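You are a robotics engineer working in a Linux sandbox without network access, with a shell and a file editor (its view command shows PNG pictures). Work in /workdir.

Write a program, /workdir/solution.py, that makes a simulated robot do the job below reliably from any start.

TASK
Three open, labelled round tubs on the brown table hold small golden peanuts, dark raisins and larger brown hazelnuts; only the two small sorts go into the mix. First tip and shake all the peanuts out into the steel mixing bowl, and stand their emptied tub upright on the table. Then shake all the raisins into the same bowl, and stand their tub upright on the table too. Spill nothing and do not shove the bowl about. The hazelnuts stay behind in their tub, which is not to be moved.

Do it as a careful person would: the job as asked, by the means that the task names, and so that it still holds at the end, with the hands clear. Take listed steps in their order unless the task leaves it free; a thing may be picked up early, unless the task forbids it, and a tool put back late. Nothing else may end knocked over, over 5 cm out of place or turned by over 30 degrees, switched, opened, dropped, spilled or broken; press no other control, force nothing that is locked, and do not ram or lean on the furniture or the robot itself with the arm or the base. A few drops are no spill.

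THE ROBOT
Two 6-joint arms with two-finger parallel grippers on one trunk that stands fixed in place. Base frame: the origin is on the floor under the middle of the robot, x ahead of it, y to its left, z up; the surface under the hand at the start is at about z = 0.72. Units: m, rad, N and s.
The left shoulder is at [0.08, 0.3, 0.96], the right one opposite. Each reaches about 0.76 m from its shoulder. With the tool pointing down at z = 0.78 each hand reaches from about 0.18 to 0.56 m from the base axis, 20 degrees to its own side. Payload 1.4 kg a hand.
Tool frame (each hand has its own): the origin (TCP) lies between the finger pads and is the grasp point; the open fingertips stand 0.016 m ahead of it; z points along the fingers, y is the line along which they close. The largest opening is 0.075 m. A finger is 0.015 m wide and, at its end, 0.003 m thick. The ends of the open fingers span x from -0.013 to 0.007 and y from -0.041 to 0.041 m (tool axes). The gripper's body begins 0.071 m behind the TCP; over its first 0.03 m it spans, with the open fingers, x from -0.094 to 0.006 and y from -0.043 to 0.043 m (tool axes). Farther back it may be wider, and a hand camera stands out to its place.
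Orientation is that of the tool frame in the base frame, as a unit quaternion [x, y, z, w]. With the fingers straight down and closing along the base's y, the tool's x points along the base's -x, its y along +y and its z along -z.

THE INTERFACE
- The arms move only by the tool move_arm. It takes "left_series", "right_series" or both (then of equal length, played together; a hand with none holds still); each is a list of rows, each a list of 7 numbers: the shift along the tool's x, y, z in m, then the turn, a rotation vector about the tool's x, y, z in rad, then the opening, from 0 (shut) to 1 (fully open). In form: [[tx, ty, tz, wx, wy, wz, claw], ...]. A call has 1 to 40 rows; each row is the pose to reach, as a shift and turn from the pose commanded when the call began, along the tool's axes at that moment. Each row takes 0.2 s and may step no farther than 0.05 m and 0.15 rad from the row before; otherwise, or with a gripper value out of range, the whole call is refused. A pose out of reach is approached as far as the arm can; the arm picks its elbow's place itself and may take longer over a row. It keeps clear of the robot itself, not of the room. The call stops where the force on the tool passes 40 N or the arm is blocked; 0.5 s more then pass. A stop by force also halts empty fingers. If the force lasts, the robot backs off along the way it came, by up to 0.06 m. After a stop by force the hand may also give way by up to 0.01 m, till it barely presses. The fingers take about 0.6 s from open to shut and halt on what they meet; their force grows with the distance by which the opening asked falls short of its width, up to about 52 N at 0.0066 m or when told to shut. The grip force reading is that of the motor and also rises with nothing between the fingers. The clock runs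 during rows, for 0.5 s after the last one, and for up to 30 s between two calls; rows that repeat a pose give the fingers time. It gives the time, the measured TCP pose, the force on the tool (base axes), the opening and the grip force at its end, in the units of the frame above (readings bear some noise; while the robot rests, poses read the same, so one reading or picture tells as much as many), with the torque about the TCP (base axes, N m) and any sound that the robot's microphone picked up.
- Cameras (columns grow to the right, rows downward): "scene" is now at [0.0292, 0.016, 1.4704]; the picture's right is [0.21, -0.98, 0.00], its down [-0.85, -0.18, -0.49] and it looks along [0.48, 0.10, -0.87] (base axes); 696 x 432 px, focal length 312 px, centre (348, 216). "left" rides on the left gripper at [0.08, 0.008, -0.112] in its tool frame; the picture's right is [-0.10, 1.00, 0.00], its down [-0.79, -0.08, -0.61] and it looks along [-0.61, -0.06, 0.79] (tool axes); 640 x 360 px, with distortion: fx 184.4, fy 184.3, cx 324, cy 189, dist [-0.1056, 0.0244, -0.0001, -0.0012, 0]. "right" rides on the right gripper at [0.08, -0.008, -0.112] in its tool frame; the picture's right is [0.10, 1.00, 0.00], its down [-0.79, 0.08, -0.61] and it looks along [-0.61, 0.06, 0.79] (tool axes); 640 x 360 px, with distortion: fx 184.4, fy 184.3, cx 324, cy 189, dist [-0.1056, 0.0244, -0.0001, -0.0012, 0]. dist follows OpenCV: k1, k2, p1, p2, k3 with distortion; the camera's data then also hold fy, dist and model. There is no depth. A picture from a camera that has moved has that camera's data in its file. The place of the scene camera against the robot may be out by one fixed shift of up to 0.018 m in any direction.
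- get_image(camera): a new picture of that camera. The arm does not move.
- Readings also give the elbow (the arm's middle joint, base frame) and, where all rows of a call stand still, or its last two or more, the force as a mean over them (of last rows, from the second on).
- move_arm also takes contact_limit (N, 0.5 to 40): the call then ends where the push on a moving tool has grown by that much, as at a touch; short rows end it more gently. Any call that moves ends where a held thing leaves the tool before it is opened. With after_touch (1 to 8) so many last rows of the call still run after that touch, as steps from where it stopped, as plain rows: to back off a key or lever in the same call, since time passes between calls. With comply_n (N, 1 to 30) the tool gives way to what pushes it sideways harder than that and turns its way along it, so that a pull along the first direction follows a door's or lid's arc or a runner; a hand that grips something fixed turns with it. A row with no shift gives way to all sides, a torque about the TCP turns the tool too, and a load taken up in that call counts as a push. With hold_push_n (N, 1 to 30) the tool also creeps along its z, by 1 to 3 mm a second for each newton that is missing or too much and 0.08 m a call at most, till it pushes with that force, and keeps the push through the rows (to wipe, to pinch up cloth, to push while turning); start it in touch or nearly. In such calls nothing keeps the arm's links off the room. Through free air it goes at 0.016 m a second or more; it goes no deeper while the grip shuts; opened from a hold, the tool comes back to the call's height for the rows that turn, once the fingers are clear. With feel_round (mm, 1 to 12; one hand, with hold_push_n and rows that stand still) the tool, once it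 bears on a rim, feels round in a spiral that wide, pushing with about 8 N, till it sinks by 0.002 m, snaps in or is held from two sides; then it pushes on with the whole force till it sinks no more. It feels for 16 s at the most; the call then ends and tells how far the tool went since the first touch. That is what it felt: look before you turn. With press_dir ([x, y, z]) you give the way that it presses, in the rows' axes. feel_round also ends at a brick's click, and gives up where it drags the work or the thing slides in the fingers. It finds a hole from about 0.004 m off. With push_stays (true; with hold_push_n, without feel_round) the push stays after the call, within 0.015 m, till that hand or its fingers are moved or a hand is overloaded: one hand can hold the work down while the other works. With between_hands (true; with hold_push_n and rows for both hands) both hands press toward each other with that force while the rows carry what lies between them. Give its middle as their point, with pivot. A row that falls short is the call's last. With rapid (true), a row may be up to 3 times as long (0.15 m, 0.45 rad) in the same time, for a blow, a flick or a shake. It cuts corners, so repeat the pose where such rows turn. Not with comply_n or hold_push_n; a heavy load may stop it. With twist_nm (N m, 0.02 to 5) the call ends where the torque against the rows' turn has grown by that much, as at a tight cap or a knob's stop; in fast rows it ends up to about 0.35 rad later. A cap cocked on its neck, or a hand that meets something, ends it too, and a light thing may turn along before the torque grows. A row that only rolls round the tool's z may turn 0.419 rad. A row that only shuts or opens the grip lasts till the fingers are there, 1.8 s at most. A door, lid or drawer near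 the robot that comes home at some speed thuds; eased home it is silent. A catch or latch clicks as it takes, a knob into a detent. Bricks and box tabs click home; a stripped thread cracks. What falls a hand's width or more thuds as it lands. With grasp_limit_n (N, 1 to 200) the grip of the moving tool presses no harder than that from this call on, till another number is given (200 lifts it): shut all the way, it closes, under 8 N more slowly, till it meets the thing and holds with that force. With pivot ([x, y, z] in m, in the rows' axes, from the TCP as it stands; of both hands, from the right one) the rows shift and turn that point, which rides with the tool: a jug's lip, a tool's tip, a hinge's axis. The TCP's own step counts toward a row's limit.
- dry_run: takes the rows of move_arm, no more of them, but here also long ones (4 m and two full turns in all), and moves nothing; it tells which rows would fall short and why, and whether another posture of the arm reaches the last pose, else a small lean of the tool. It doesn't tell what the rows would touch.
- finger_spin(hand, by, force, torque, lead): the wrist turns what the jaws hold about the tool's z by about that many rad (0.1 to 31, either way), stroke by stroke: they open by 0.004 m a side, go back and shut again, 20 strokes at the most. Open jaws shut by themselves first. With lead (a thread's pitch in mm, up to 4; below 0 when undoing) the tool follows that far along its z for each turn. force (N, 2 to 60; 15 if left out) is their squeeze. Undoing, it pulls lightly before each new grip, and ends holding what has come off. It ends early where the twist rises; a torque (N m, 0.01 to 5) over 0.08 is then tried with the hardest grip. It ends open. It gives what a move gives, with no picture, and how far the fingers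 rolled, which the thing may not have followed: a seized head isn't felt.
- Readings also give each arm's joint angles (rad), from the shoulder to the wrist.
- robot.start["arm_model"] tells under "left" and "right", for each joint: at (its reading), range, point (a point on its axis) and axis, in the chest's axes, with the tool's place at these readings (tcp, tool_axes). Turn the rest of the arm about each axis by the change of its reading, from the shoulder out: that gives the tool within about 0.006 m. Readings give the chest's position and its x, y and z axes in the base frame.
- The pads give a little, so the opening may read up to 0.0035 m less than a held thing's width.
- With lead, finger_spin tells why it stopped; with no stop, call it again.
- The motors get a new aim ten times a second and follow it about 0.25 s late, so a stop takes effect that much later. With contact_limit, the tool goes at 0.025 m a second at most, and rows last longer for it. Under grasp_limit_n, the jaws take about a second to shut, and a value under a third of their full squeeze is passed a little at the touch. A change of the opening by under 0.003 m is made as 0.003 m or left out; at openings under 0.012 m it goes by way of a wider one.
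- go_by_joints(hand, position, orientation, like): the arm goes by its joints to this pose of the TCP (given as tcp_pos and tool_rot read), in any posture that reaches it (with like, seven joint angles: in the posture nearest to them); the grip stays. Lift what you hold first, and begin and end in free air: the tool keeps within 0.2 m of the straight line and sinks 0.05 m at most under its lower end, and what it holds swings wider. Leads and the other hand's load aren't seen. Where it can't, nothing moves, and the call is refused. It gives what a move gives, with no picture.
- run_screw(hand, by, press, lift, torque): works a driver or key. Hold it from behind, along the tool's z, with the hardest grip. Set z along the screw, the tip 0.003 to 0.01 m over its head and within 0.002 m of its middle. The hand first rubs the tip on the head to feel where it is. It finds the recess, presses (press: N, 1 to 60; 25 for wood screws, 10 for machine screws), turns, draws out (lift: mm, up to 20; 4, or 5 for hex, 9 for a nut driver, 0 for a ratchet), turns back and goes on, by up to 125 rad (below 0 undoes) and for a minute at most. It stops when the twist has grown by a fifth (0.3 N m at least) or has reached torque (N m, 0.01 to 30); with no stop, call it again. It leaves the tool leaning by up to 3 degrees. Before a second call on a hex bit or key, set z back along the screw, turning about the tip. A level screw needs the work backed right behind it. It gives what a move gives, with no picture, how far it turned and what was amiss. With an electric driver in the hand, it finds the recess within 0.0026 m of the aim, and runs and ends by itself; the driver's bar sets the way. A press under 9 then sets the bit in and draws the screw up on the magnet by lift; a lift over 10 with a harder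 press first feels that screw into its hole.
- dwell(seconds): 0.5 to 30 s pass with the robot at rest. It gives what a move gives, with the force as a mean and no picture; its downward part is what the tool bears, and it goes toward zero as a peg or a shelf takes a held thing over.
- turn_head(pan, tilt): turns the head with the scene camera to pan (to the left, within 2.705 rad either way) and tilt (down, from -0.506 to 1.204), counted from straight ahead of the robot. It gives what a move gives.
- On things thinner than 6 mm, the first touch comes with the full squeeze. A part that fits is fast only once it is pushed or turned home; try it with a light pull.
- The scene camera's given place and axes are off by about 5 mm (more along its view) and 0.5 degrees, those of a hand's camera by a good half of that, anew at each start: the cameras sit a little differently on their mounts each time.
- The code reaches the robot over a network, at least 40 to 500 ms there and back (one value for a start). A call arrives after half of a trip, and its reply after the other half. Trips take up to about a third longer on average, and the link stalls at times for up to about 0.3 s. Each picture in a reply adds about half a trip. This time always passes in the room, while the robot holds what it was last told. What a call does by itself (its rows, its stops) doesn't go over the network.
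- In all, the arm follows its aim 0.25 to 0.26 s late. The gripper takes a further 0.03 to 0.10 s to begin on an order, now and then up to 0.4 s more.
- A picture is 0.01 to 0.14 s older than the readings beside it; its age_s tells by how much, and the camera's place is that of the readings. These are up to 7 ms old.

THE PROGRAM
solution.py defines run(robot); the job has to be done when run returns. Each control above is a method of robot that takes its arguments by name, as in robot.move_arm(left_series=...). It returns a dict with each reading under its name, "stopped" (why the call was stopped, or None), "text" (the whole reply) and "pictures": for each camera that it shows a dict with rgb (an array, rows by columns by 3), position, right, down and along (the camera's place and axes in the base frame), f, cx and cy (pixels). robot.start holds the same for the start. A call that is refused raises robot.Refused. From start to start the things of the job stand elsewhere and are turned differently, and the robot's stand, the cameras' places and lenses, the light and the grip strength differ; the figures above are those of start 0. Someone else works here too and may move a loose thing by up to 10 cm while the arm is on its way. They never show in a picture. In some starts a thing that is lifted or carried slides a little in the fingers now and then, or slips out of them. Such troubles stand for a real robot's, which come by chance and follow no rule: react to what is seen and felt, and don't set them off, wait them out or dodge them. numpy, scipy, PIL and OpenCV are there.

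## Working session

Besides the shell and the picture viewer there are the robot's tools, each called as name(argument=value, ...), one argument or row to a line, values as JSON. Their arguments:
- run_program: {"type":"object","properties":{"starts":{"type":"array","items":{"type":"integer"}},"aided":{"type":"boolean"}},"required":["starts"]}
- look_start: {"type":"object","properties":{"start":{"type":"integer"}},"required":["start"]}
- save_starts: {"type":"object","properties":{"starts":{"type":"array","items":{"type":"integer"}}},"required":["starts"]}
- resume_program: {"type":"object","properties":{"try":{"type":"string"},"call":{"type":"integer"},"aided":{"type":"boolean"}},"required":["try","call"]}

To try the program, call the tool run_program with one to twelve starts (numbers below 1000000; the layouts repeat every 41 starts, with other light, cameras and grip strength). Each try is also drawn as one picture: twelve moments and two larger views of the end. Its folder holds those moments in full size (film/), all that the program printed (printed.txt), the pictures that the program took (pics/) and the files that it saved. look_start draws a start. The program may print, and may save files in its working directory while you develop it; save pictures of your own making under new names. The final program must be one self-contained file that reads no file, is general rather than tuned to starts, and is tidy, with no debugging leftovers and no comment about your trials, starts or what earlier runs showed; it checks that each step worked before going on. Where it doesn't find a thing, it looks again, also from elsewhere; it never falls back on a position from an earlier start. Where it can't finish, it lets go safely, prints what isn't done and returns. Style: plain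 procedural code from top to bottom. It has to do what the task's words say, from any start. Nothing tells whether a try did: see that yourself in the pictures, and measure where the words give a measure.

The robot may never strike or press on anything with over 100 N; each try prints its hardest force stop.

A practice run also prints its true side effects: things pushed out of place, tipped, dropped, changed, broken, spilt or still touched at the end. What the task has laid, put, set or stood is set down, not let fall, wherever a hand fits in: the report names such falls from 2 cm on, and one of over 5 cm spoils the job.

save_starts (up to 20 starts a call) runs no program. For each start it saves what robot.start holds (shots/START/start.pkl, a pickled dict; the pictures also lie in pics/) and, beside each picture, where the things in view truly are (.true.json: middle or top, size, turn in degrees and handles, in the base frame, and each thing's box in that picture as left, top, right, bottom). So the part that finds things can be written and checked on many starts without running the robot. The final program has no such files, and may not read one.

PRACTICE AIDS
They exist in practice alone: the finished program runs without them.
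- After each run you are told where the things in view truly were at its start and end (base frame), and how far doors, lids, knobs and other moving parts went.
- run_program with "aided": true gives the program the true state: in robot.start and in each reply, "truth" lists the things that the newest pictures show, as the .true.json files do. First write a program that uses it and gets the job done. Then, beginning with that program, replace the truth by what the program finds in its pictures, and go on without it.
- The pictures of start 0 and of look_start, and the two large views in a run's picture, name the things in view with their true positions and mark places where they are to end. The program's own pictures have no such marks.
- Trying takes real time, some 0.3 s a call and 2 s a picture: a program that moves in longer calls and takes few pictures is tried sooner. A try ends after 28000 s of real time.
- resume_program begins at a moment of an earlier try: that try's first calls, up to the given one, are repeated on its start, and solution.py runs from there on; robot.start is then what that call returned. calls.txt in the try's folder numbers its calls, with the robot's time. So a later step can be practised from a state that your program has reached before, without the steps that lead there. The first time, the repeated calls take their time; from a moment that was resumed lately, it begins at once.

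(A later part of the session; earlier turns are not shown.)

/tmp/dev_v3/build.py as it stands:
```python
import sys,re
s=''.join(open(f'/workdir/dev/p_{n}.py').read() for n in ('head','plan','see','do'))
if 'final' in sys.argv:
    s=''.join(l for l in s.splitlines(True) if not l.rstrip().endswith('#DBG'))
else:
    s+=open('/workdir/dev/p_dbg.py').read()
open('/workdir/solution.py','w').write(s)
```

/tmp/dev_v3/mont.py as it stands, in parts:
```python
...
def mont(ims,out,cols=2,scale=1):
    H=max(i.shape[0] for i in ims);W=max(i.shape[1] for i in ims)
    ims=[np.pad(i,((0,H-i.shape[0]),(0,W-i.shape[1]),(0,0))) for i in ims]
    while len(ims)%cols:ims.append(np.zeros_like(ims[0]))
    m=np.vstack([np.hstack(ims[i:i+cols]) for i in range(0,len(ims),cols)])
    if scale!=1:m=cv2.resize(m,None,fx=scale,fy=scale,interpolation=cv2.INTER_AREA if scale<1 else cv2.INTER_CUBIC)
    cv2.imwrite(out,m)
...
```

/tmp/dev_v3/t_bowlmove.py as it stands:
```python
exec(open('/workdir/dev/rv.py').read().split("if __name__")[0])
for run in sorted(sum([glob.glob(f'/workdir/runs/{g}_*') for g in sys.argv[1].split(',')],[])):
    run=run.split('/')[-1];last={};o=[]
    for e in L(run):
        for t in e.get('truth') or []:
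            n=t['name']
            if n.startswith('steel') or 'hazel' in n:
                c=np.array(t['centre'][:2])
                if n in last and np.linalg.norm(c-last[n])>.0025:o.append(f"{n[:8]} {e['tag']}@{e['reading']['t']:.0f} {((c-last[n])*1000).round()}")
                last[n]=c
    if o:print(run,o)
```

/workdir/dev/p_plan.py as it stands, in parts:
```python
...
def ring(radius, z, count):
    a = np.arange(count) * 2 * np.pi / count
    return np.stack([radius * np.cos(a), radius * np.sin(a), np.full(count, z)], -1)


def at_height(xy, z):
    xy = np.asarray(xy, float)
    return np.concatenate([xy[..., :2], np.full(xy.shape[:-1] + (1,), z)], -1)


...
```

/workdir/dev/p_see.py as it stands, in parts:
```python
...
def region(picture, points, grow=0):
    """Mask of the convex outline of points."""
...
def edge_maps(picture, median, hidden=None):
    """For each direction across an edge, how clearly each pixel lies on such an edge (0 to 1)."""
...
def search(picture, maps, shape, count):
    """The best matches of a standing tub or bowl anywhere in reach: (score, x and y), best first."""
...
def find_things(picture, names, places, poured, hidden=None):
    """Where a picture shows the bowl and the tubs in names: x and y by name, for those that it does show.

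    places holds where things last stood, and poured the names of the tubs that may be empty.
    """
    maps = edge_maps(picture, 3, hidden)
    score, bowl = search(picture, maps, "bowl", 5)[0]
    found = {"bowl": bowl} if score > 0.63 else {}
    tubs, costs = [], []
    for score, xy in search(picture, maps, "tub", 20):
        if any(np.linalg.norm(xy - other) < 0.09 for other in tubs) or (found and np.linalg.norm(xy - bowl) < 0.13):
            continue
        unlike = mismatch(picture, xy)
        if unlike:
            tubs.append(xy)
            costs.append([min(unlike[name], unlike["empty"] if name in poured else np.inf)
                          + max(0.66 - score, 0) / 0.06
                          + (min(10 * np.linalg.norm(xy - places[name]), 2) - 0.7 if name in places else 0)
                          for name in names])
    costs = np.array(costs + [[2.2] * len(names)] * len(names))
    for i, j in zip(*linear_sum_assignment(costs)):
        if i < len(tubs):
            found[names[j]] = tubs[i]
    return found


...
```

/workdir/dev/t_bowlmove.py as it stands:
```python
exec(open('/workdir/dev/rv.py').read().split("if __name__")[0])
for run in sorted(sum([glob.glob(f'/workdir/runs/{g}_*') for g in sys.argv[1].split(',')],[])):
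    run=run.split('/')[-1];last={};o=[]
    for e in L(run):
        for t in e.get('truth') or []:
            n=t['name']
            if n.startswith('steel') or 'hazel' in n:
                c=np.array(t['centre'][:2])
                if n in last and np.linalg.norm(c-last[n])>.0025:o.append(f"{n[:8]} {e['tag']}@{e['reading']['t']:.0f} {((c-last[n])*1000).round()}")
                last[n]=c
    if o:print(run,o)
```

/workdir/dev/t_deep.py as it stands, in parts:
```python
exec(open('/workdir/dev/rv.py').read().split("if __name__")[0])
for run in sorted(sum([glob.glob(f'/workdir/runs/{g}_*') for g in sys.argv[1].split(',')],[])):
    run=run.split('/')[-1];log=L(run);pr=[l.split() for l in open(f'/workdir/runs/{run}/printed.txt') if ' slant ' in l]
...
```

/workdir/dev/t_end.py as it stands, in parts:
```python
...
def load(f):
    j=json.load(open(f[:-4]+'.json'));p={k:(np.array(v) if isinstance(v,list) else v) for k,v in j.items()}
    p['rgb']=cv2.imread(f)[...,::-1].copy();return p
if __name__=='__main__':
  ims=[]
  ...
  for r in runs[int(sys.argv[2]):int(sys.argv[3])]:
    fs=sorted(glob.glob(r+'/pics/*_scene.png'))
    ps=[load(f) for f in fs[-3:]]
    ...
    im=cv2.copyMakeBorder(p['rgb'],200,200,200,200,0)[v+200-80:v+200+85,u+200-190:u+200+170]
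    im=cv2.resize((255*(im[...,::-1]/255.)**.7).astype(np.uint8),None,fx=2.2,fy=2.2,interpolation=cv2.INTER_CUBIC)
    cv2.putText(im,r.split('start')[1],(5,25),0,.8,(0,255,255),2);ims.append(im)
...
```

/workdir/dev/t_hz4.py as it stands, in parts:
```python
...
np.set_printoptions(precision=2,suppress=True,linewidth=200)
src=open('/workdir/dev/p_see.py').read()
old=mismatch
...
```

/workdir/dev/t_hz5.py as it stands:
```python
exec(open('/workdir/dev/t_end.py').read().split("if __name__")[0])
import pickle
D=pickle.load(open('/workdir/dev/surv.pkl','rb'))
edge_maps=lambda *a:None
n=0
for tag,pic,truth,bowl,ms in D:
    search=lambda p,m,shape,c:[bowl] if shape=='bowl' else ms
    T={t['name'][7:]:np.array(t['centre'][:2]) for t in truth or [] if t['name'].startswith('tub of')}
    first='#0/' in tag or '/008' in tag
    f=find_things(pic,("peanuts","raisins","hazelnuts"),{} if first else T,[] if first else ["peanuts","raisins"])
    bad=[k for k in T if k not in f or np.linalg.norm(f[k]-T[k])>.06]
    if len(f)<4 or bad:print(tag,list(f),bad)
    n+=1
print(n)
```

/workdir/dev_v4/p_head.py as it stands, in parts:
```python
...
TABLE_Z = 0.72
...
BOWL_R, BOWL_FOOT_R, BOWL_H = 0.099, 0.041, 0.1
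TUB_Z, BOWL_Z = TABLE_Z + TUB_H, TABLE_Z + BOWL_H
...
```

```bash
cd /workdir && python3 dev/t_deep.py 030 42; python3 dev/t_bowlmove.py 030
```

```text
30/147  p l-1 sl54 tip42 spare goal   0 read   0 q2 0.65 tub vs nominal ahead  15 up -12 (s0.32) -> depth  -2 gap 2.9
30/229  p l 1 sl32 tip48 spare goal   7 read   6 q2 0.75 tub vs nominal ahead   6 up -10 (s0.37) -> depth   2 gap 2.3
30/270  p l 1 sl44 tip48 spare goal   5 read   5 q2 0.72 tub vs nominal ahead  11 up -11 (s0.33) -> depth  -4 gap 4.3
30/311  p l 1 sl32 tip48 spare goal   0 read  -0 q2 0.63 tub vs nominal ahead  10 up -15 (s0.37) -> depth  -1 gap 2.5
30/352  p l 1 sl32 tip48 spare goal   7 read   7 q2 0.76 tub vs nominal ahead   6 up  -8 (s0.38) -> depth  -1 gap 2.6
30/393  p l 1 sl44 tip48 spare goal   3 read   2 q2 0.67 tub vs nominal ahead  11 up -12 (s0.32) -> depth  -3 gap 4.8
030_start393 ['steel mi lift@83 [-4. -1.]']
```

```bash
cd /workdir && python3 dev/rv.py 029_start24 down hand 3 0.8; cp dev/m0.png dev/m1.png; python3 dev/t_empty.py 029,030
```

```text
(no output)
```

View /workdir/dev/m1.png

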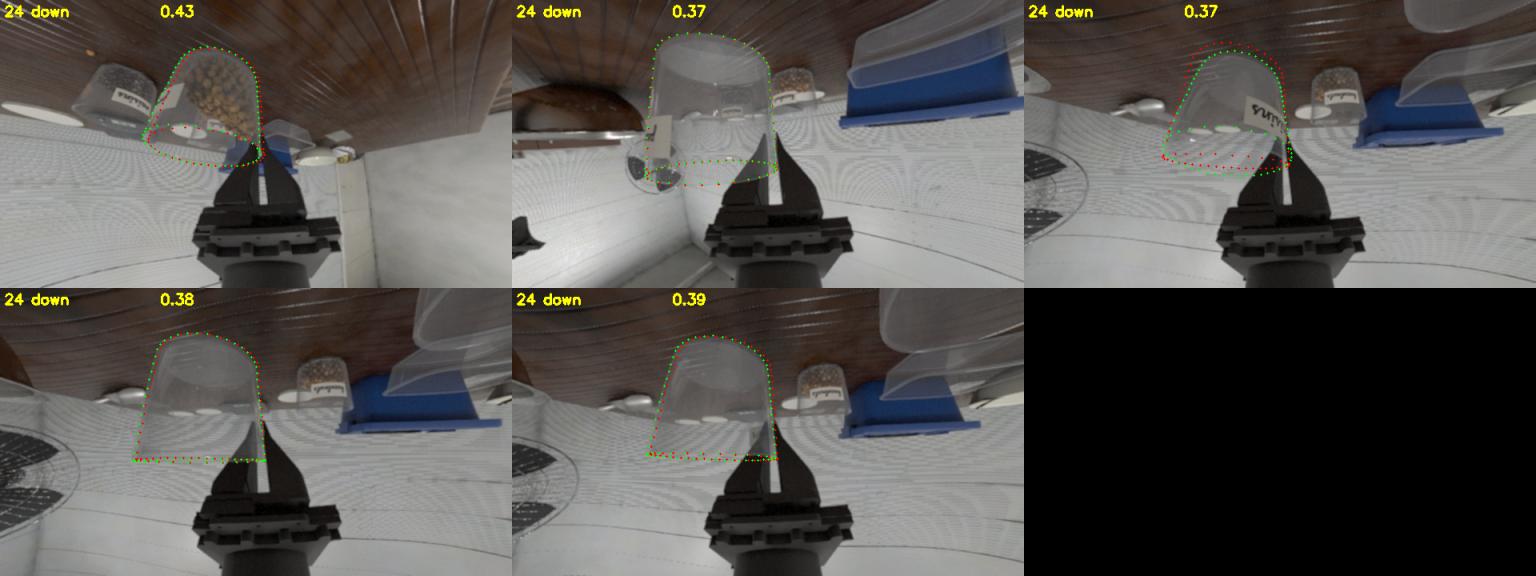

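View /workdir/dev/m0.png

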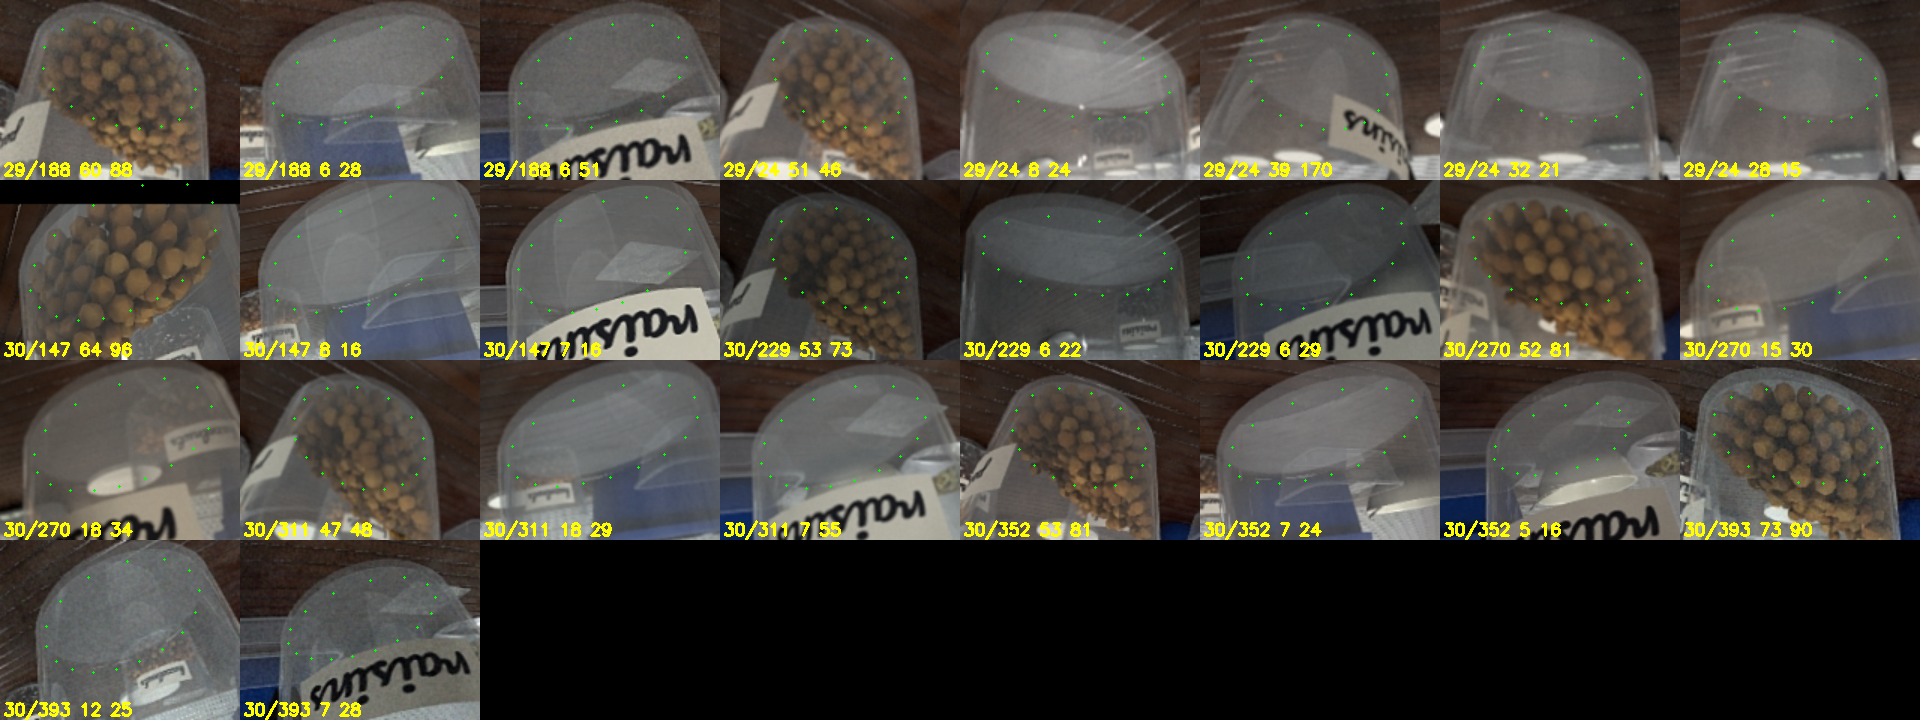

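```bash
cd /workdir && cat > dev/t_stray.py <<'E'
# golden spots on the table in the last straight-ahead scene picture that the first one doesn't have
exec(open('/workdir/dev/t_end.py').read().split("if __name__")[0])
def spots(p):
    r,g,b=np.moveaxis(cv2.GaussianBlur(p['rgb'].astype(np.float32),(0,0),.7),-1,0)
    w=(r+g)/2-b
    return w-cv2.morphologyEx(w,cv2.MORPH_OPEN,np.ones((7,7),np.uint8))
ims=[]
for r in sorted(sum([glob.glob(f'/workdir/runs/{g}_*') for g in sys.argv[1].split(',')],[])):
    fs=[f for f in sorted(glob.glob(r+'/pics/*_scene.png'))[1:] if abs(json.load(open(f[:-4]+'.json'))['along'][1])<.05]
    a,b=load(fs[0]),load(fs[-1])
    bowl=search(b,edge_maps(b,3),'bowl',3)[0][1]
    s=spots(b)-cv2.dilate(spots(a),np.ones((5,5),np.uint8))
    s[region(b,at_height(bowl,0)+np.concatenate([ring(BOWL_R,BOWL_Z,16),ring(BOWL_FOOT_R,TABLE_Z,16)]),2)]=0
    s[~region(b,at_height(bowl,TABLE_Z)+ring(.42,0,24))]=0
    v,u=np.unravel_index(s.argmax(),s.shape)
    if s.max()>float(sys.argv[2]):
        im=cv2.copyMakeBorder(b['rgb'],50,50,50,50,0)[v+15:v+85,u+15:u+85]
        im=cv2.resize((255*(im[...,::-1]/255.)**.7).astype(np.uint8),None,fx=2.6,fy=2.6,interpolation=cv2.INTER_CUBIC)
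        cv2.putText(im,f"{r[15:17]}/{r[23:]} {s.max():.0f}",(3,15),0,.55,(0,255,255),2);ims.append((s.max(),im))
print(len(ims))
mont([i for _,i in sorted(ims,key=lambda x:-x[0])[:24]],'/workdir/dev/m0.png',8)
E
python3 dev/rv.py 029_start24 hover,in,shut,lift,back,down hand 3 0.8; python3 - <<'E'
import cv2
m=cv2.imread('/workdir/dev/m0.png');cv2.imwrite('/workdir/dev/m1.png',m[:576])
E
python3 dev/t_stray.py 020,021,022,024,026,027,028,029,030 8
```

```text
13
```

View /workdir/dev/m1.png

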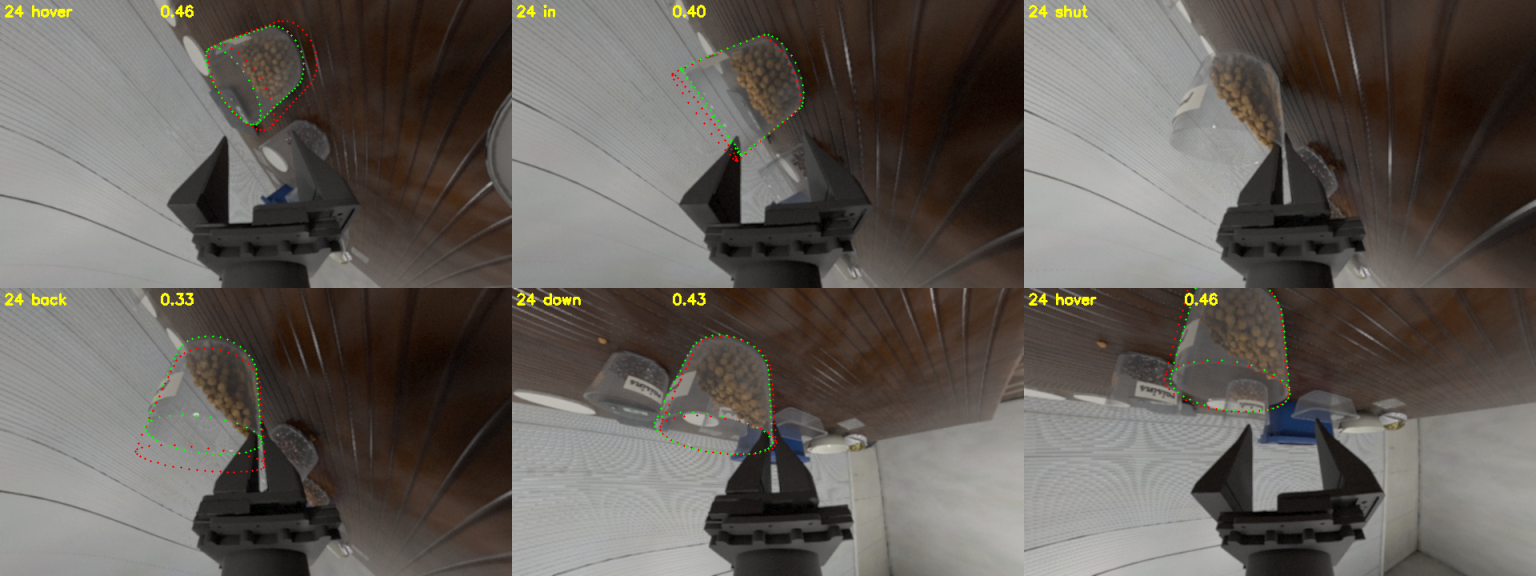

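View /workdir/dev/m0.png

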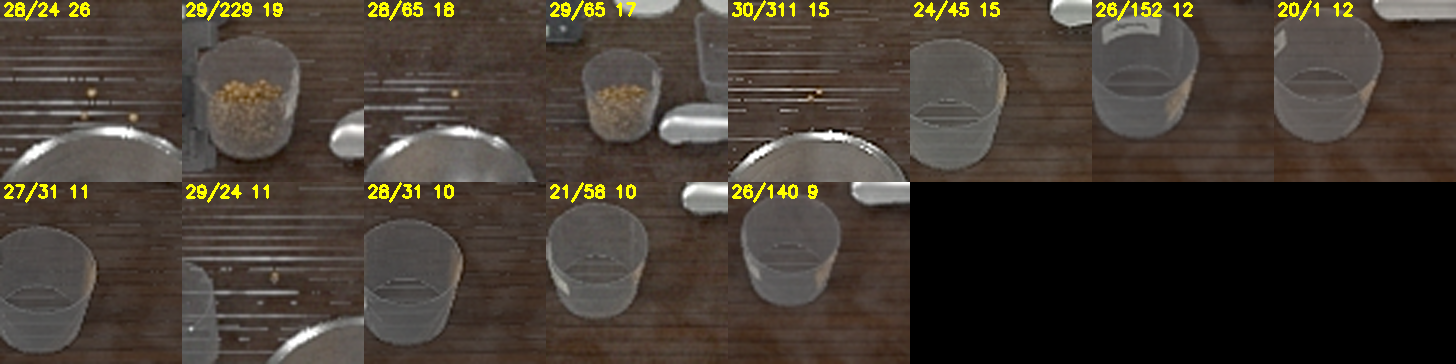

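```bash
cd /workdir && python3 - <<'E'
p='dev/p_see.py';s=open(p).read()
a='''    costs = np.array(costs + [[2.2] * len(names)] * len(names))
'''
b='''    costs = np.vstack([*costs, np.full((len(names), len(names)), 2.2)])
'''
assert a in s;open(p,'w').write(s.replace(a,b))
import numpy as np
from scipy.optimize import linear_sum_assignment as l
for costs,n in(([],0),([[],[]],0),([],2),([[1,3.]],2)):
    print(l(np.vstack([*costs,np.full((n,n),2.2)])))
E
python3 dev/t_hz5.py; python3 dev/build.py final && python3 -c "import ast;s=open('solution.py').read();ast.parse(s);print(max(map(len,s.splitlines())),'DBG' in s)" && mkdir -p dev_v5 && cp dev/p_*.py solution.py dev_v5/
```

```text
(array([], dtype=int64), array([], dtype=int64))
(array([], dtype=int64), array([], dtype=int64))
(array([0, 1]), array([0, 1]))
(array([0, 1]), array([0, 1]))
026_start131#4/5 ['bowl', 'raisins', 'peanuts'] []
027_start31/pics/014_scene.png ['bowl', 'peanuts', 'raisins'] []
027_start37/pics/197_scene.png ['bowl', 'peanuts', 'raisins'] []
186
120 False
```

run_program(
  starts=[410,411,412,413,414,415,416,417,418,419,420,421],
)

```text
start 410: the program ran to its end; ended at 255 s after 130 calls; force stops 0; side effects: none; picture: runs/031_start410/film.png
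truly, at the start (base frame, m): tub of peanuts middle [0.568, -0.066, 0.764], turned -114.0 degrees; steel mixing bowl middle [0.479, 0.178, 0.77], turned 1.0 degrees; brown table top [0.728, 0.33, 0.72], turned -90.0 degrees; tub of raisins middle [0.76, 0.052, 0.764], turned -73.0 degrees; tub of hazelnuts middle [0.681, 0.27, 0.764], turned -90.0 degrees; flour scoop middle [0.671, -0.25, 0.736], turned -90.0 degrees; clear tub middle [0.7, 0.539, 0.747], turned -90.0 degrees; clear tub middle [0.801, -0.28, 0.747], turned 0.0 degrees
truly, at the end (base frame, m): tub of peanuts middle [0.536, -0.098, 0.764], turned -130.0 degrees; steel mixing bowl middle [0.479, 0.178, 0.77], turned 1.0 degrees; brown table top [0.728, 0.33, 0.72], turned -90.0 degrees; tub of raisins middle [0.583, 0.421, 0.764], turned -111.0 degrees
truly, parts that move: right box latch turns from 0 (shut) to 80 (open) degrees: 0 at the start, 0 to 0 on the way, 0 at the end; kitchen scale tare button slides from 0 (shut) to 2 (open) mm: -0 at the start, -0 to -0 on the way, -0 at the end; storage box handle turns from 0 (shut) to 180 (open) degrees: -0 at the start, -0 to -0 on the way, -0 at the end; left box latch turns from 0 (shut) to 80 (open) degrees: 0 at the start, 0 to 0 on the way, 0 at the end
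Starting over: the tub is not where it was seen

start 411: the program ran to its end; ended at 226 s after 118 calls; force stops 0; side effects: none; picture: runs/031_start411/film.png
truly, at the start (base frame, m): tub of peanuts middle [0.5, -0.145, 0.764], turned 136.0 degrees; steel mixing bowl middle [0.437, 0.194, 0.77], turned 21.0 degrees; brown table top [0.728, 0.38, 0.72], turned -90.0 degrees; tub of raisins middle [0.67, 0.142, 0.764], turned -173.0 degrees; tub of hazelnuts middle [0.649, 0.32, 0.764], turned -90.0 degrees; flour scoop middle [0.639, -0.2, 0.736], turned -90.0 degrees; clear tub middle [0.769, -0.23, 0.747], turned 0.0 degrees; clear tub middle [0.7, 0.589, 0.747], turned -90.0 degrees
truly, at the end (base frame, m): tub of peanuts middle [0.51, -0.03, 0.764], turned -169.0 degrees; steel mixing bowl middle [0.437, 0.194, 0.77], turned 21.0 degrees; brown table top [0.728, 0.38, 0.72], turned -90.0 degrees; tub of raisins middle [0.549, 0.491, 0.764], turned 147.0 degrees
truly, parts that move: right box latch turns from 0 (shut) to 80 (open) degrees: 0 at the start, 0 to 0 on the way, 0 at the end; kitchen scale tare button slides from 0 (shut) to 2 (open) mm: -0 at the start, -0 to -0 on the way, -0 at the end; storage box handle turns from 0 (shut) to 180 (open) degrees: -0 at the start, -0 to -0 on the way, -0 at the end; left box latch turns from 0 (shut) to 80 (open) degrees: 0 at the start, 0 to 0 on the way, 0 at the end

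start 412: the program ran to its end; ended at 342 s after 170 calls; force stops 0; side effects: none; picture: runs/031_start412/film.png
truly, at the start (base frame, m): tub of peanuts middle [0.528, -0.075, 0.764], turned -15.0 degrees; steel mixing bowl middle [0.365, 0.217, 0.77], turned -37.0 degrees; brown table top [0.678, 0.33, 0.72], turned -90.0 degrees; tub of raisins middle [0.684, 0.132, 0.764], turned 147.0 degrees; tub of hazelnuts middle [0.68, 0.318, 0.764], turned -90.0 degrees; flour scoop middle [0.67, -0.202, 0.736], turned -90.0 degrees; clear tub middle [0.651, 0.539, 0.747], turned -90.0 degrees; right box latch middle [0.801, 0.414, 0.835], turned to 0.0 degrees (shut 0.0, open 80.0); clear tub middle [0.8, -0.232, 0.747], turned 0.0 degrees
truly, at the end (base frame, m): tub of peanuts middle [0.534, -0.056, 0.764], turned -18.0 degrees; steel mixing bowl middle [0.365, 0.217, 0.77], turned -37.0 degrees; tub of raisins middle [0.607, 0.11, 0.764], turned 112.0 degrees
truly, parts that move: right box latch turns from 0 (shut) to 80 (open) degrees: 0 at the start, 0 to 0 on the way, 0 at the end; kitchen scale tare button slides from 0 (shut) to 2 (open) mm: -0 at the start, -0 to -0 on the way, -0 at the end
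Starting over: the tub is not where it was seen
Starting over: the fingers hold only the brim

start 413: the program ran to its end; ended at 300 s after 171 calls; force stops 0; side effects: none; picture: runs/031_start413/film.png
truly, at the start (base frame, m): tub of peanuts middle [0.612, -0.08, 0.764], turned -90.0 degrees; steel mixing bowl middle [0.405, 0.06, 0.77], turned 158.0 degrees; brown table top [0.728, 0.33, 0.72], turned -90.0 degrees; tub of raisins middle [0.745, 0.027, 0.764], turned -6.0 degrees; tub of hazelnuts middle [0.694, 0.27, 0.764], turned -90.0 degrees; flour scoop middle [0.684, -0.25, 0.736], turned -90.0 degrees; clear tub middle [0.7, 0.539, 0.747], turned -90.0 degrees; clear tub middle [0.814, -0.28, 0.747], turned 0.0 degrees
truly, at the end (base frame, m): tub of peanuts middle [0.539, -0.158, 0.764], turned -27.0 degrees; steel mixing bowl middle [0.479, 0.072, 0.77], turned 158.0 degrees; brown table top [0.728, 0.33, 0.72], turned -90.0 degrees; tub of raisins middle [0.582, 0.391, 0.764], turned 59.0 degrees
truly, parts that move: kitchen scale tare button slides from 0 (shut) to 2 (open) mm: -0 at the start, -0 to -0 on the way, -0 at the end; right box latch turns from 0 (shut) to 80 (open) degrees: 0 at the start, 0 to 0 on the way, 0 at the end; storage box handle turns from 0 (shut) to 180 (open) degrees: -0 at the start, -0 to -0 on the way, -0 at the end; left box latch turns from 0 (shut) to 80 (open) degrees: 0 at the start, 0 to 0 on the way, 0 at the end
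Starting over: the bowl is not where it was seen

start 414: the program ran to its end; ended at 249 s after 121 calls; force stops 0; side effects: none; picture: runs/031_start414/film.png
truly, at the start (base frame, m): tub of peanuts middle [0.621, -0.031, 0.764], turned 173.0 degrees; steel mixing bowl middle [0.408, 0.214, 0.77], turned -114.0 degrees; brown table top [0.728, 0.33, 0.72], turned -90.0 degrees; tub of raisins middle [0.751, 0.134, 0.764], turned -130.0 degrees; tub of hazelnuts middle [0.73, 0.304, 0.764], turned -90.0 degrees; flour scoop middle [0.72, -0.216, 0.736], turned -90.0 degrees; clear tub middle [0.7, 0.539, 0.747], turned -90.0 degrees
truly, at the end (base frame, m): tub of peanuts middle [0.573, -0.007, 0.764], turned 163.0 degrees; steel mixing bowl middle [0.408, 0.214, 0.77], turned -114.0 degrees; brown table top [0.728, 0.33, 0.72], turned -90.0 degrees; tub of raisins middle [0.588, 0.423, 0.764], turned -76.0 degrees
truly, parts that move: right box latch turns from 0 (shut) to 80 (open) degrees: 0 at the start, 0 to 0 on the way, 0 at the end; storage box handle turns from 0 (shut) to 180 (open) degrees: -0 at the start, -0 to -0 on the way, -0 at the end; kitchen scale tare button slides from 0 (shut) to 2 (open) mm: -0 at the start, -0 to -0 on the way, -0 at the end; left box latch turns from 0 (shut) to 80 (open) degrees: 0 at the start, 0 to 0 on the way, 0 at the end

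start 415: the program ran to its end; ended at 223 s after 113 calls; force stops 0; side effects: none; picture: runs/031_start415/film.png
truly, at the start (base frame, m): tub of peanuts middle [0.728, -0.011, 0.764], turned -83.0 degrees; steel mixing bowl middle [0.451, 0.193, 0.77], turned 111.0 degrees; brown table top [0.728, 0.33, 0.72], turned -90.0 degrees; tub of raisins middle [0.76, 0.179, 0.764], turned 178.0 degrees; tub of hazelnuts middle [0.73, 0.334, 0.764], turned -90.0 degrees; flour scoop middle [0.72, -0.186, 0.736], turned -90.0 degrees; clear tub middle [0.7, 0.539, 0.747], turned -90.0 degrees
truly, at the end (base frame, m): tub of peanuts middle [0.556, -0.104, 0.764], turned -141.0 degrees; steel mixing bowl middle [0.451, 0.193, 0.77], turned 111.0 degrees; brown table top [0.728, 0.33, 0.72], turned -90.0 degrees; tub of raisins middle [0.573, 0.443, 0.764], turned -123.0 degrees
truly, parts that move: right box latch turns from 0 (shut) to 80 (open) degrees: 0 at the start, 0 to 0 on the way, 0 at the end; kitchen scale tare button slides from 0 (shut) to 2 (open) mm: -0 at the start, -0 to -0 on the way, -0 at the end; storage box handle turns from 0 (shut) to 180 (open) degrees: -0 at the start, -0 to -0 on the way, -0 at the end; left box latch turns from 0 (shut) to 80 (open) degrees: 0 at the start, 0 to 0 on the way, 0 at the end

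start 416: the program ran to its end; ended at 261 s after 145 calls; force stops 0; side effects: none; picture: runs/031_start416/film.png
truly, at the start (base frame, m): tub of peanuts middle [0.59, 0.011, 0.764], turned 109.0 degrees; steel mixing bowl middle [0.349, 0.203, 0.77], turned 170.0 degrees; brown table top [0.678, 0.33, 0.72], turned -90.0 degrees; tub of raisins middle [0.674, 0.205, 0.764], turned 85.0 degrees; tub of hazelnuts middle [0.68, 0.34, 0.764], turned -90.0 degrees; flour scoop middle [0.67, -0.18, 0.736], turned -90.0 degrees; clear tub middle [0.651, 0.539, 0.747], turned -90.0 degrees; right box latch middle [0.801, 0.414, 0.835], turned to 0.0 degrees (shut 0.0, open 80.0); clear tub middle [0.8, -0.21, 0.747], turned 0.0 degrees
truly, at the end (base frame, m): tub of peanuts middle [0.569, -0.013, 0.764], turned 89.0 degrees; steel mixing bowl middle [0.349, 0.203, 0.77], turned 170.0 degrees; brown table top [0.678, 0.33, 0.72], turned -90.0 degrees; tub of raisins middle [0.671, 0.157, 0.764], turned 70.0 degrees
truly, parts that move: right box latch turns from 0 (shut) to 80 (open) degrees: 0 at the start, 0 to 0 on the way, 0 at the end; kitchen scale tare button slides from 0 (shut) to 2 (open) mm: -0 at the start, -0 to -0 on the way, -0 at the end; storage box handle turns from 0 (shut) to 180 (open) degrees: -0 at the start, -0 to -0 on the way, -0 at the end
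Starting over: the tub is not in the fingers

start 417: the program ran to its end; ended at 226 s after 124 calls; force stops 0; side effects: none; picture: runs/031_start417/film.png
truly, at the start (base frame, m): tub of peanuts middle [0.546, -0.108, 0.764], turned -3.0 degrees; steel mixing bowl middle [0.446, 0.144, 0.77], turned 18.0 degrees; brown table top [0.678, 0.33, 0.72], turned -90.0 degrees; tub of raisins middle [0.686, 0.137, 0.764], turned -165.0 degrees; tub of hazelnuts middle [0.722, 0.27, 0.764], turned -90.0 degrees; flour scoop middle [0.712, -0.25, 0.736], turned -90.0 degrees; clear tub middle [0.651, 0.539, 0.747], turned -90.0 degrees; right box latch middle [0.801, 0.414, 0.835], turned to 0.0 degrees (shut 0.0, open 80.0)
truly, at the end (base frame, m): tub of peanuts middle [0.535, -0.102, 0.764], turned -9.0 degrees; steel mixing bowl middle [0.446, 0.144, 0.77], turned 18.0 degrees; brown table top [0.678, 0.33, 0.72], turned -90.0 degrees; tub of raisins middle [0.547, 0.377, 0.764], turned -106.0 degrees
truly, parts that move: right box latch turns from 0 (shut) to 80 (open) degrees: 0 at the start, 0 to 0 on the way, 0 at the end; kitchen scale tare button slides from 0 (shut) to 2 (open) mm: -0 at the start, -0 to -0 on the way, -0 at the end; storage box handle turns from 0 (shut) to 180 (open) degrees: -0 at the start, -0 to -0 on the way, -0 at the end; left box latch turns from 0 (shut) to 80 (open) degrees: 0 at the start, 0 to 0 on the way, 0 at the end

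start 418: the program ran to its end; ended at 389 s after 206 calls; force stops 0; side effects: none; picture: runs/031_start418/film.png
truly, at the start (base frame, m): tub of peanuts middle [0.773, -0.035, 0.764], turned -100.0 degrees; steel mixing bowl middle [0.439, 0.077, 0.77], turned 102.0 degrees; brown table top [0.728, 0.38, 0.72], turned -90.0 degrees; tub of raisins middle [0.687, 0.103, 0.764], turned 178.0 degrees; tub of hazelnuts middle [0.776, 0.32, 0.764], turned -90.0 degrees; flour scoop middle [0.766, -0.2, 0.736], turned -90.0 degrees; clear tub middle [0.7, 0.589, 0.747], turned -90.0 degrees
truly, at the end (base frame, m): tub of peanuts middle [0.622, -0.133, 0.764], turned -80.0 degrees; steel mixing bowl middle [0.439, 0.077, 0.77], turned 102.0 degrees; brown table top [0.728, 0.38, 0.72], turned -90.0 degrees; tub of raisins middle [0.586, 0.288, 0.764], turned -137.0 degrees
truly, parts that move: kitchen scale tare button slides from 0 (shut) to 2 (open) mm: -0 at the start, -0 to -0 on the way, -0 at the end; right box latch turns from 0 (shut) to 80 (open) degrees: 0 at the start, 0 to 0 on the way, 0 at the end
Starting over: the tub has slid too far in the fingers
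Starting over: the tub is not in the fingers

start 419: the program ran to its end; ended at 258 s after 118 calls; force stops 0; side effects: none; picture: runs/031_start419/film.png
truly, at the start (base frame, m): tub of peanuts middle [0.533, 0.047, 0.764], turned -79.0 degrees; steel mixing bowl middle [0.462, 0.275, 0.77], turned 65.0 degrees; brown table top [0.778, 0.38, 0.72], turned -90.0 degrees; tub of raisins middle [0.71, 0.138, 0.764], turned 114.0 degrees; tub of hazelnuts middle [0.738, 0.32, 0.764], turned -90.0 degrees; flour scoop middle [0.728, -0.2, 0.736], turned -90.0 degrees
truly, at the end (base frame, m): tub of peanuts middle [0.537, 0.009, 0.764], turned -56.0 degrees; steel mixing bowl middle [0.462, 0.275, 0.77], turned 65.0 degrees; brown table top [0.778, 0.38, 0.72], turned -90.0 degrees; tub of raisins middle [0.597, 0.516, 0.764], turned -173.0 degrees
truly, parts that move: right box latch turns from 0 (shut) to 80 (open) degrees: 0 at the start, 0 to 0 on the way, 0 at the end; kitchen scale tare button slides from 0 (shut) to 2 (open) mm: -0 at the start, -0 to -0 on the way, -0 at the end; storage box handle turns from 0 (shut) to 180 (open) degrees: -0 at the start, -0 to -0 on the way, -0 at the end; left box latch turns from 0 (shut) to 80 (open) degrees: 0 at the start, 0 to 0 on the way, 0 at the end

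start 420: the program ran to its end; ended at 250 s after 135 calls; force stops 0; side effects: none; picture: runs/031_start420/film.png
truly, at the start (base frame, m): tub of peanuts middle [0.441, -0.148, 0.764], turned 108.0 degrees; steel mixing bowl middle [0.36, 0.167, 0.77], turned -163.0 degrees; brown table top [0.678, 0.33, 0.72], turned -90.0 degrees; tub of raisins middle [0.709, 0.075, 0.764], turned -169.0 degrees; tub of hazelnuts middle [0.627, 0.27, 0.764], turned -90.0 degrees; flour scoop middle [0.617, -0.25, 0.736], turned -90.0 degrees; clear tub middle [0.651, 0.539, 0.747], turned -90.0 degrees; clear tub middle [0.747, -0.28, 0.747], turned 0.0 degrees; right box latch middle [0.801, 0.414, 0.835], turned to 0.0 degrees (shut 0.0, open 80.0)
truly, at the end (base frame, m): tub of peanuts middle [0.542, -0.035, 0.764], turned 132.0 degrees; steel mixing bowl middle [0.36, 0.167, 0.77], turned -163.0 degrees; brown table top [0.678, 0.33, 0.72], turned -90.0 degrees; tub of raisins middle [0.525, 0.419, 0.764], turned 156.0 degrees
truly, parts that move: right box latch turns from 0 (shut) to 80 (open) degrees: 0 at the start, 0 to 0 on the way, 0 at the end; kitchen scale tare button slides from 0 (shut) to 2 (open) mm: -0 at the start, -0 to -0 on the way, -0 at the end; storage box handle turns from 0 (shut) to 180 (open) degrees: -0 at the start, -0 to -0 on the way, -0 at the end; left box latch turns from 0 (shut) to 80 (open) degrees: 0 at the start, 0 to 0 on the way, 0 at the end
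Starting over: the tub is not where it was seen

start 421: the program ran to its end; ended at 232 s after 112 calls; force stops 0; side effects: none; picture: runs/031_start421/film.png
truly, at the start (base frame, m): tub of peanuts middle [0.619, -0.113, 0.764], turned 86.0 degrees; steel mixing bowl middle [0.412, -0.062, 0.77], turned -60.0 degrees; brown table top [0.728, 0.28, 0.72], turned -90.0 degrees; tub of raisins middle [0.699, 0.046, 0.764], turned -43.0 degrees; flour scoop middle [0.661, -0.3, 0.736], turned -90.0 degrees; tub of hazelnuts middle [0.671, 0.22, 0.764], turned -90.0 degrees; clear tub middle [0.7, 0.489, 0.747], turned -90.0 degrees; clear tub middle [0.791, -0.33, 0.747], turned 0.0 degrees
truly, at the end (base frame, m): tub of peanuts middle [0.538, -0.246, 0.764], turned 125.0 degrees; steel mixing bowl middle [0.412, -0.062, 0.77], turned -60.0 degrees; brown table top [0.728, 0.28, 0.72], turned -90.0 degrees; tub of raisins middle [0.532, 0.122, 0.764], turned -57.0 degrees
truly, parts that move: kitchen scale tare button slides from 0 (shut) to 2 (open) mm: -0 at the start, -0 to -0 on the way, -0 at the end; right box latch turns from 0 (shut) to 80 (open) degrees: 0 at the start, 0 to 0 on the way, 0 at the end
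```

```bash
cd /workdir && sed -i 's/fx=2.2,fy=2.2/fx=1.5,fy=1.5/; s#mont(ims,./workdir/dev/m0.png.,2)#mont(ims,"/workdir/dev/m0.png",3)#' dev/t_end.py && python3 dev/t_end.py 031 0 12 && cp dev/m0.png dev/m1.png && cat > dev/t_track.py <<'E'
exec(open('/workdir/dev/t_end.py').read().split("if __name__")[0])
r='/workdir/runs/'+sys.argv[1]
for f in sorted(glob.glob(r+'/pics/*_scene.png'))[1:]:
    p=load(f);s,b=search(p,edge_maps(p,3),'bowl',4)[0];print(f[-13:-4],round(s,2),b.round(3))
E
python3 dev/t_track.py 031_start413; head -c 700 runs/031_start416/calls.txt; grep -n -i -E "left the tool|stopped|sound|thud" runs/031_start41[368]/calls.txt | cut -c1-260; python3 dev/t_stray.py 031 8
```

```text
008_scene 0.79 [0.404 0.064]
013_scene 0.79 [0.404 0.064]
047_scene 0.57 [ 0.896 -0.08 ]
072_scene 0.77 [0.476 0.076]
077_scene 0.77 [0.476 0.074]
108_scene 0.7 [0.476 0.074]
138_scene 0.74 [0.476 0.074]
142_scene 0.73 [0.476 0.074]
173_scene 0.51 [ 0.904 -0.08 ]
201_scene 0.74 [0.476 0.074]
1 1.4 s move_arm
2 3.0 s go_by_joints
3 4.3 s move_arm
4 5.8 s go_by_joints
5 6.9 s turn_head
6 8.1 s dwell
7 8.3 s get_image
8 12.9 s go_by_joints
9 14.6 s move_arm
10 15.7 s dwell
11 15.8 s get_image
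12 18.8 s dwell
13 18.9 s get_image
14 22.0 s move_arm
15 23.2 s dwell
16 24.4 s dwell
17 24.5 s get_image
18 26.8 s move_arm
19 27.9 s dwell
20 28.7 s move_arm
21 29.9 s dwell
22 34.7 s move_arm
23 36.5 s move_arm
24 37.6 s dwell
25 38.6 s move_arm
26 39.8 s dwell
27 41.0 s dwell
28 41.1 s get_image
29 44.8 s move_arm
30 49.8 s move_arm
31 51.2 s move_arm
32 52.8 s go_by_joints
33 53.9 s turn_head
34 55.1 s dwell
35 55.2 s get_image
36 59.4 s go_by_joints
37 61.0 s move_arm
38 62.2 s dwell
391
```

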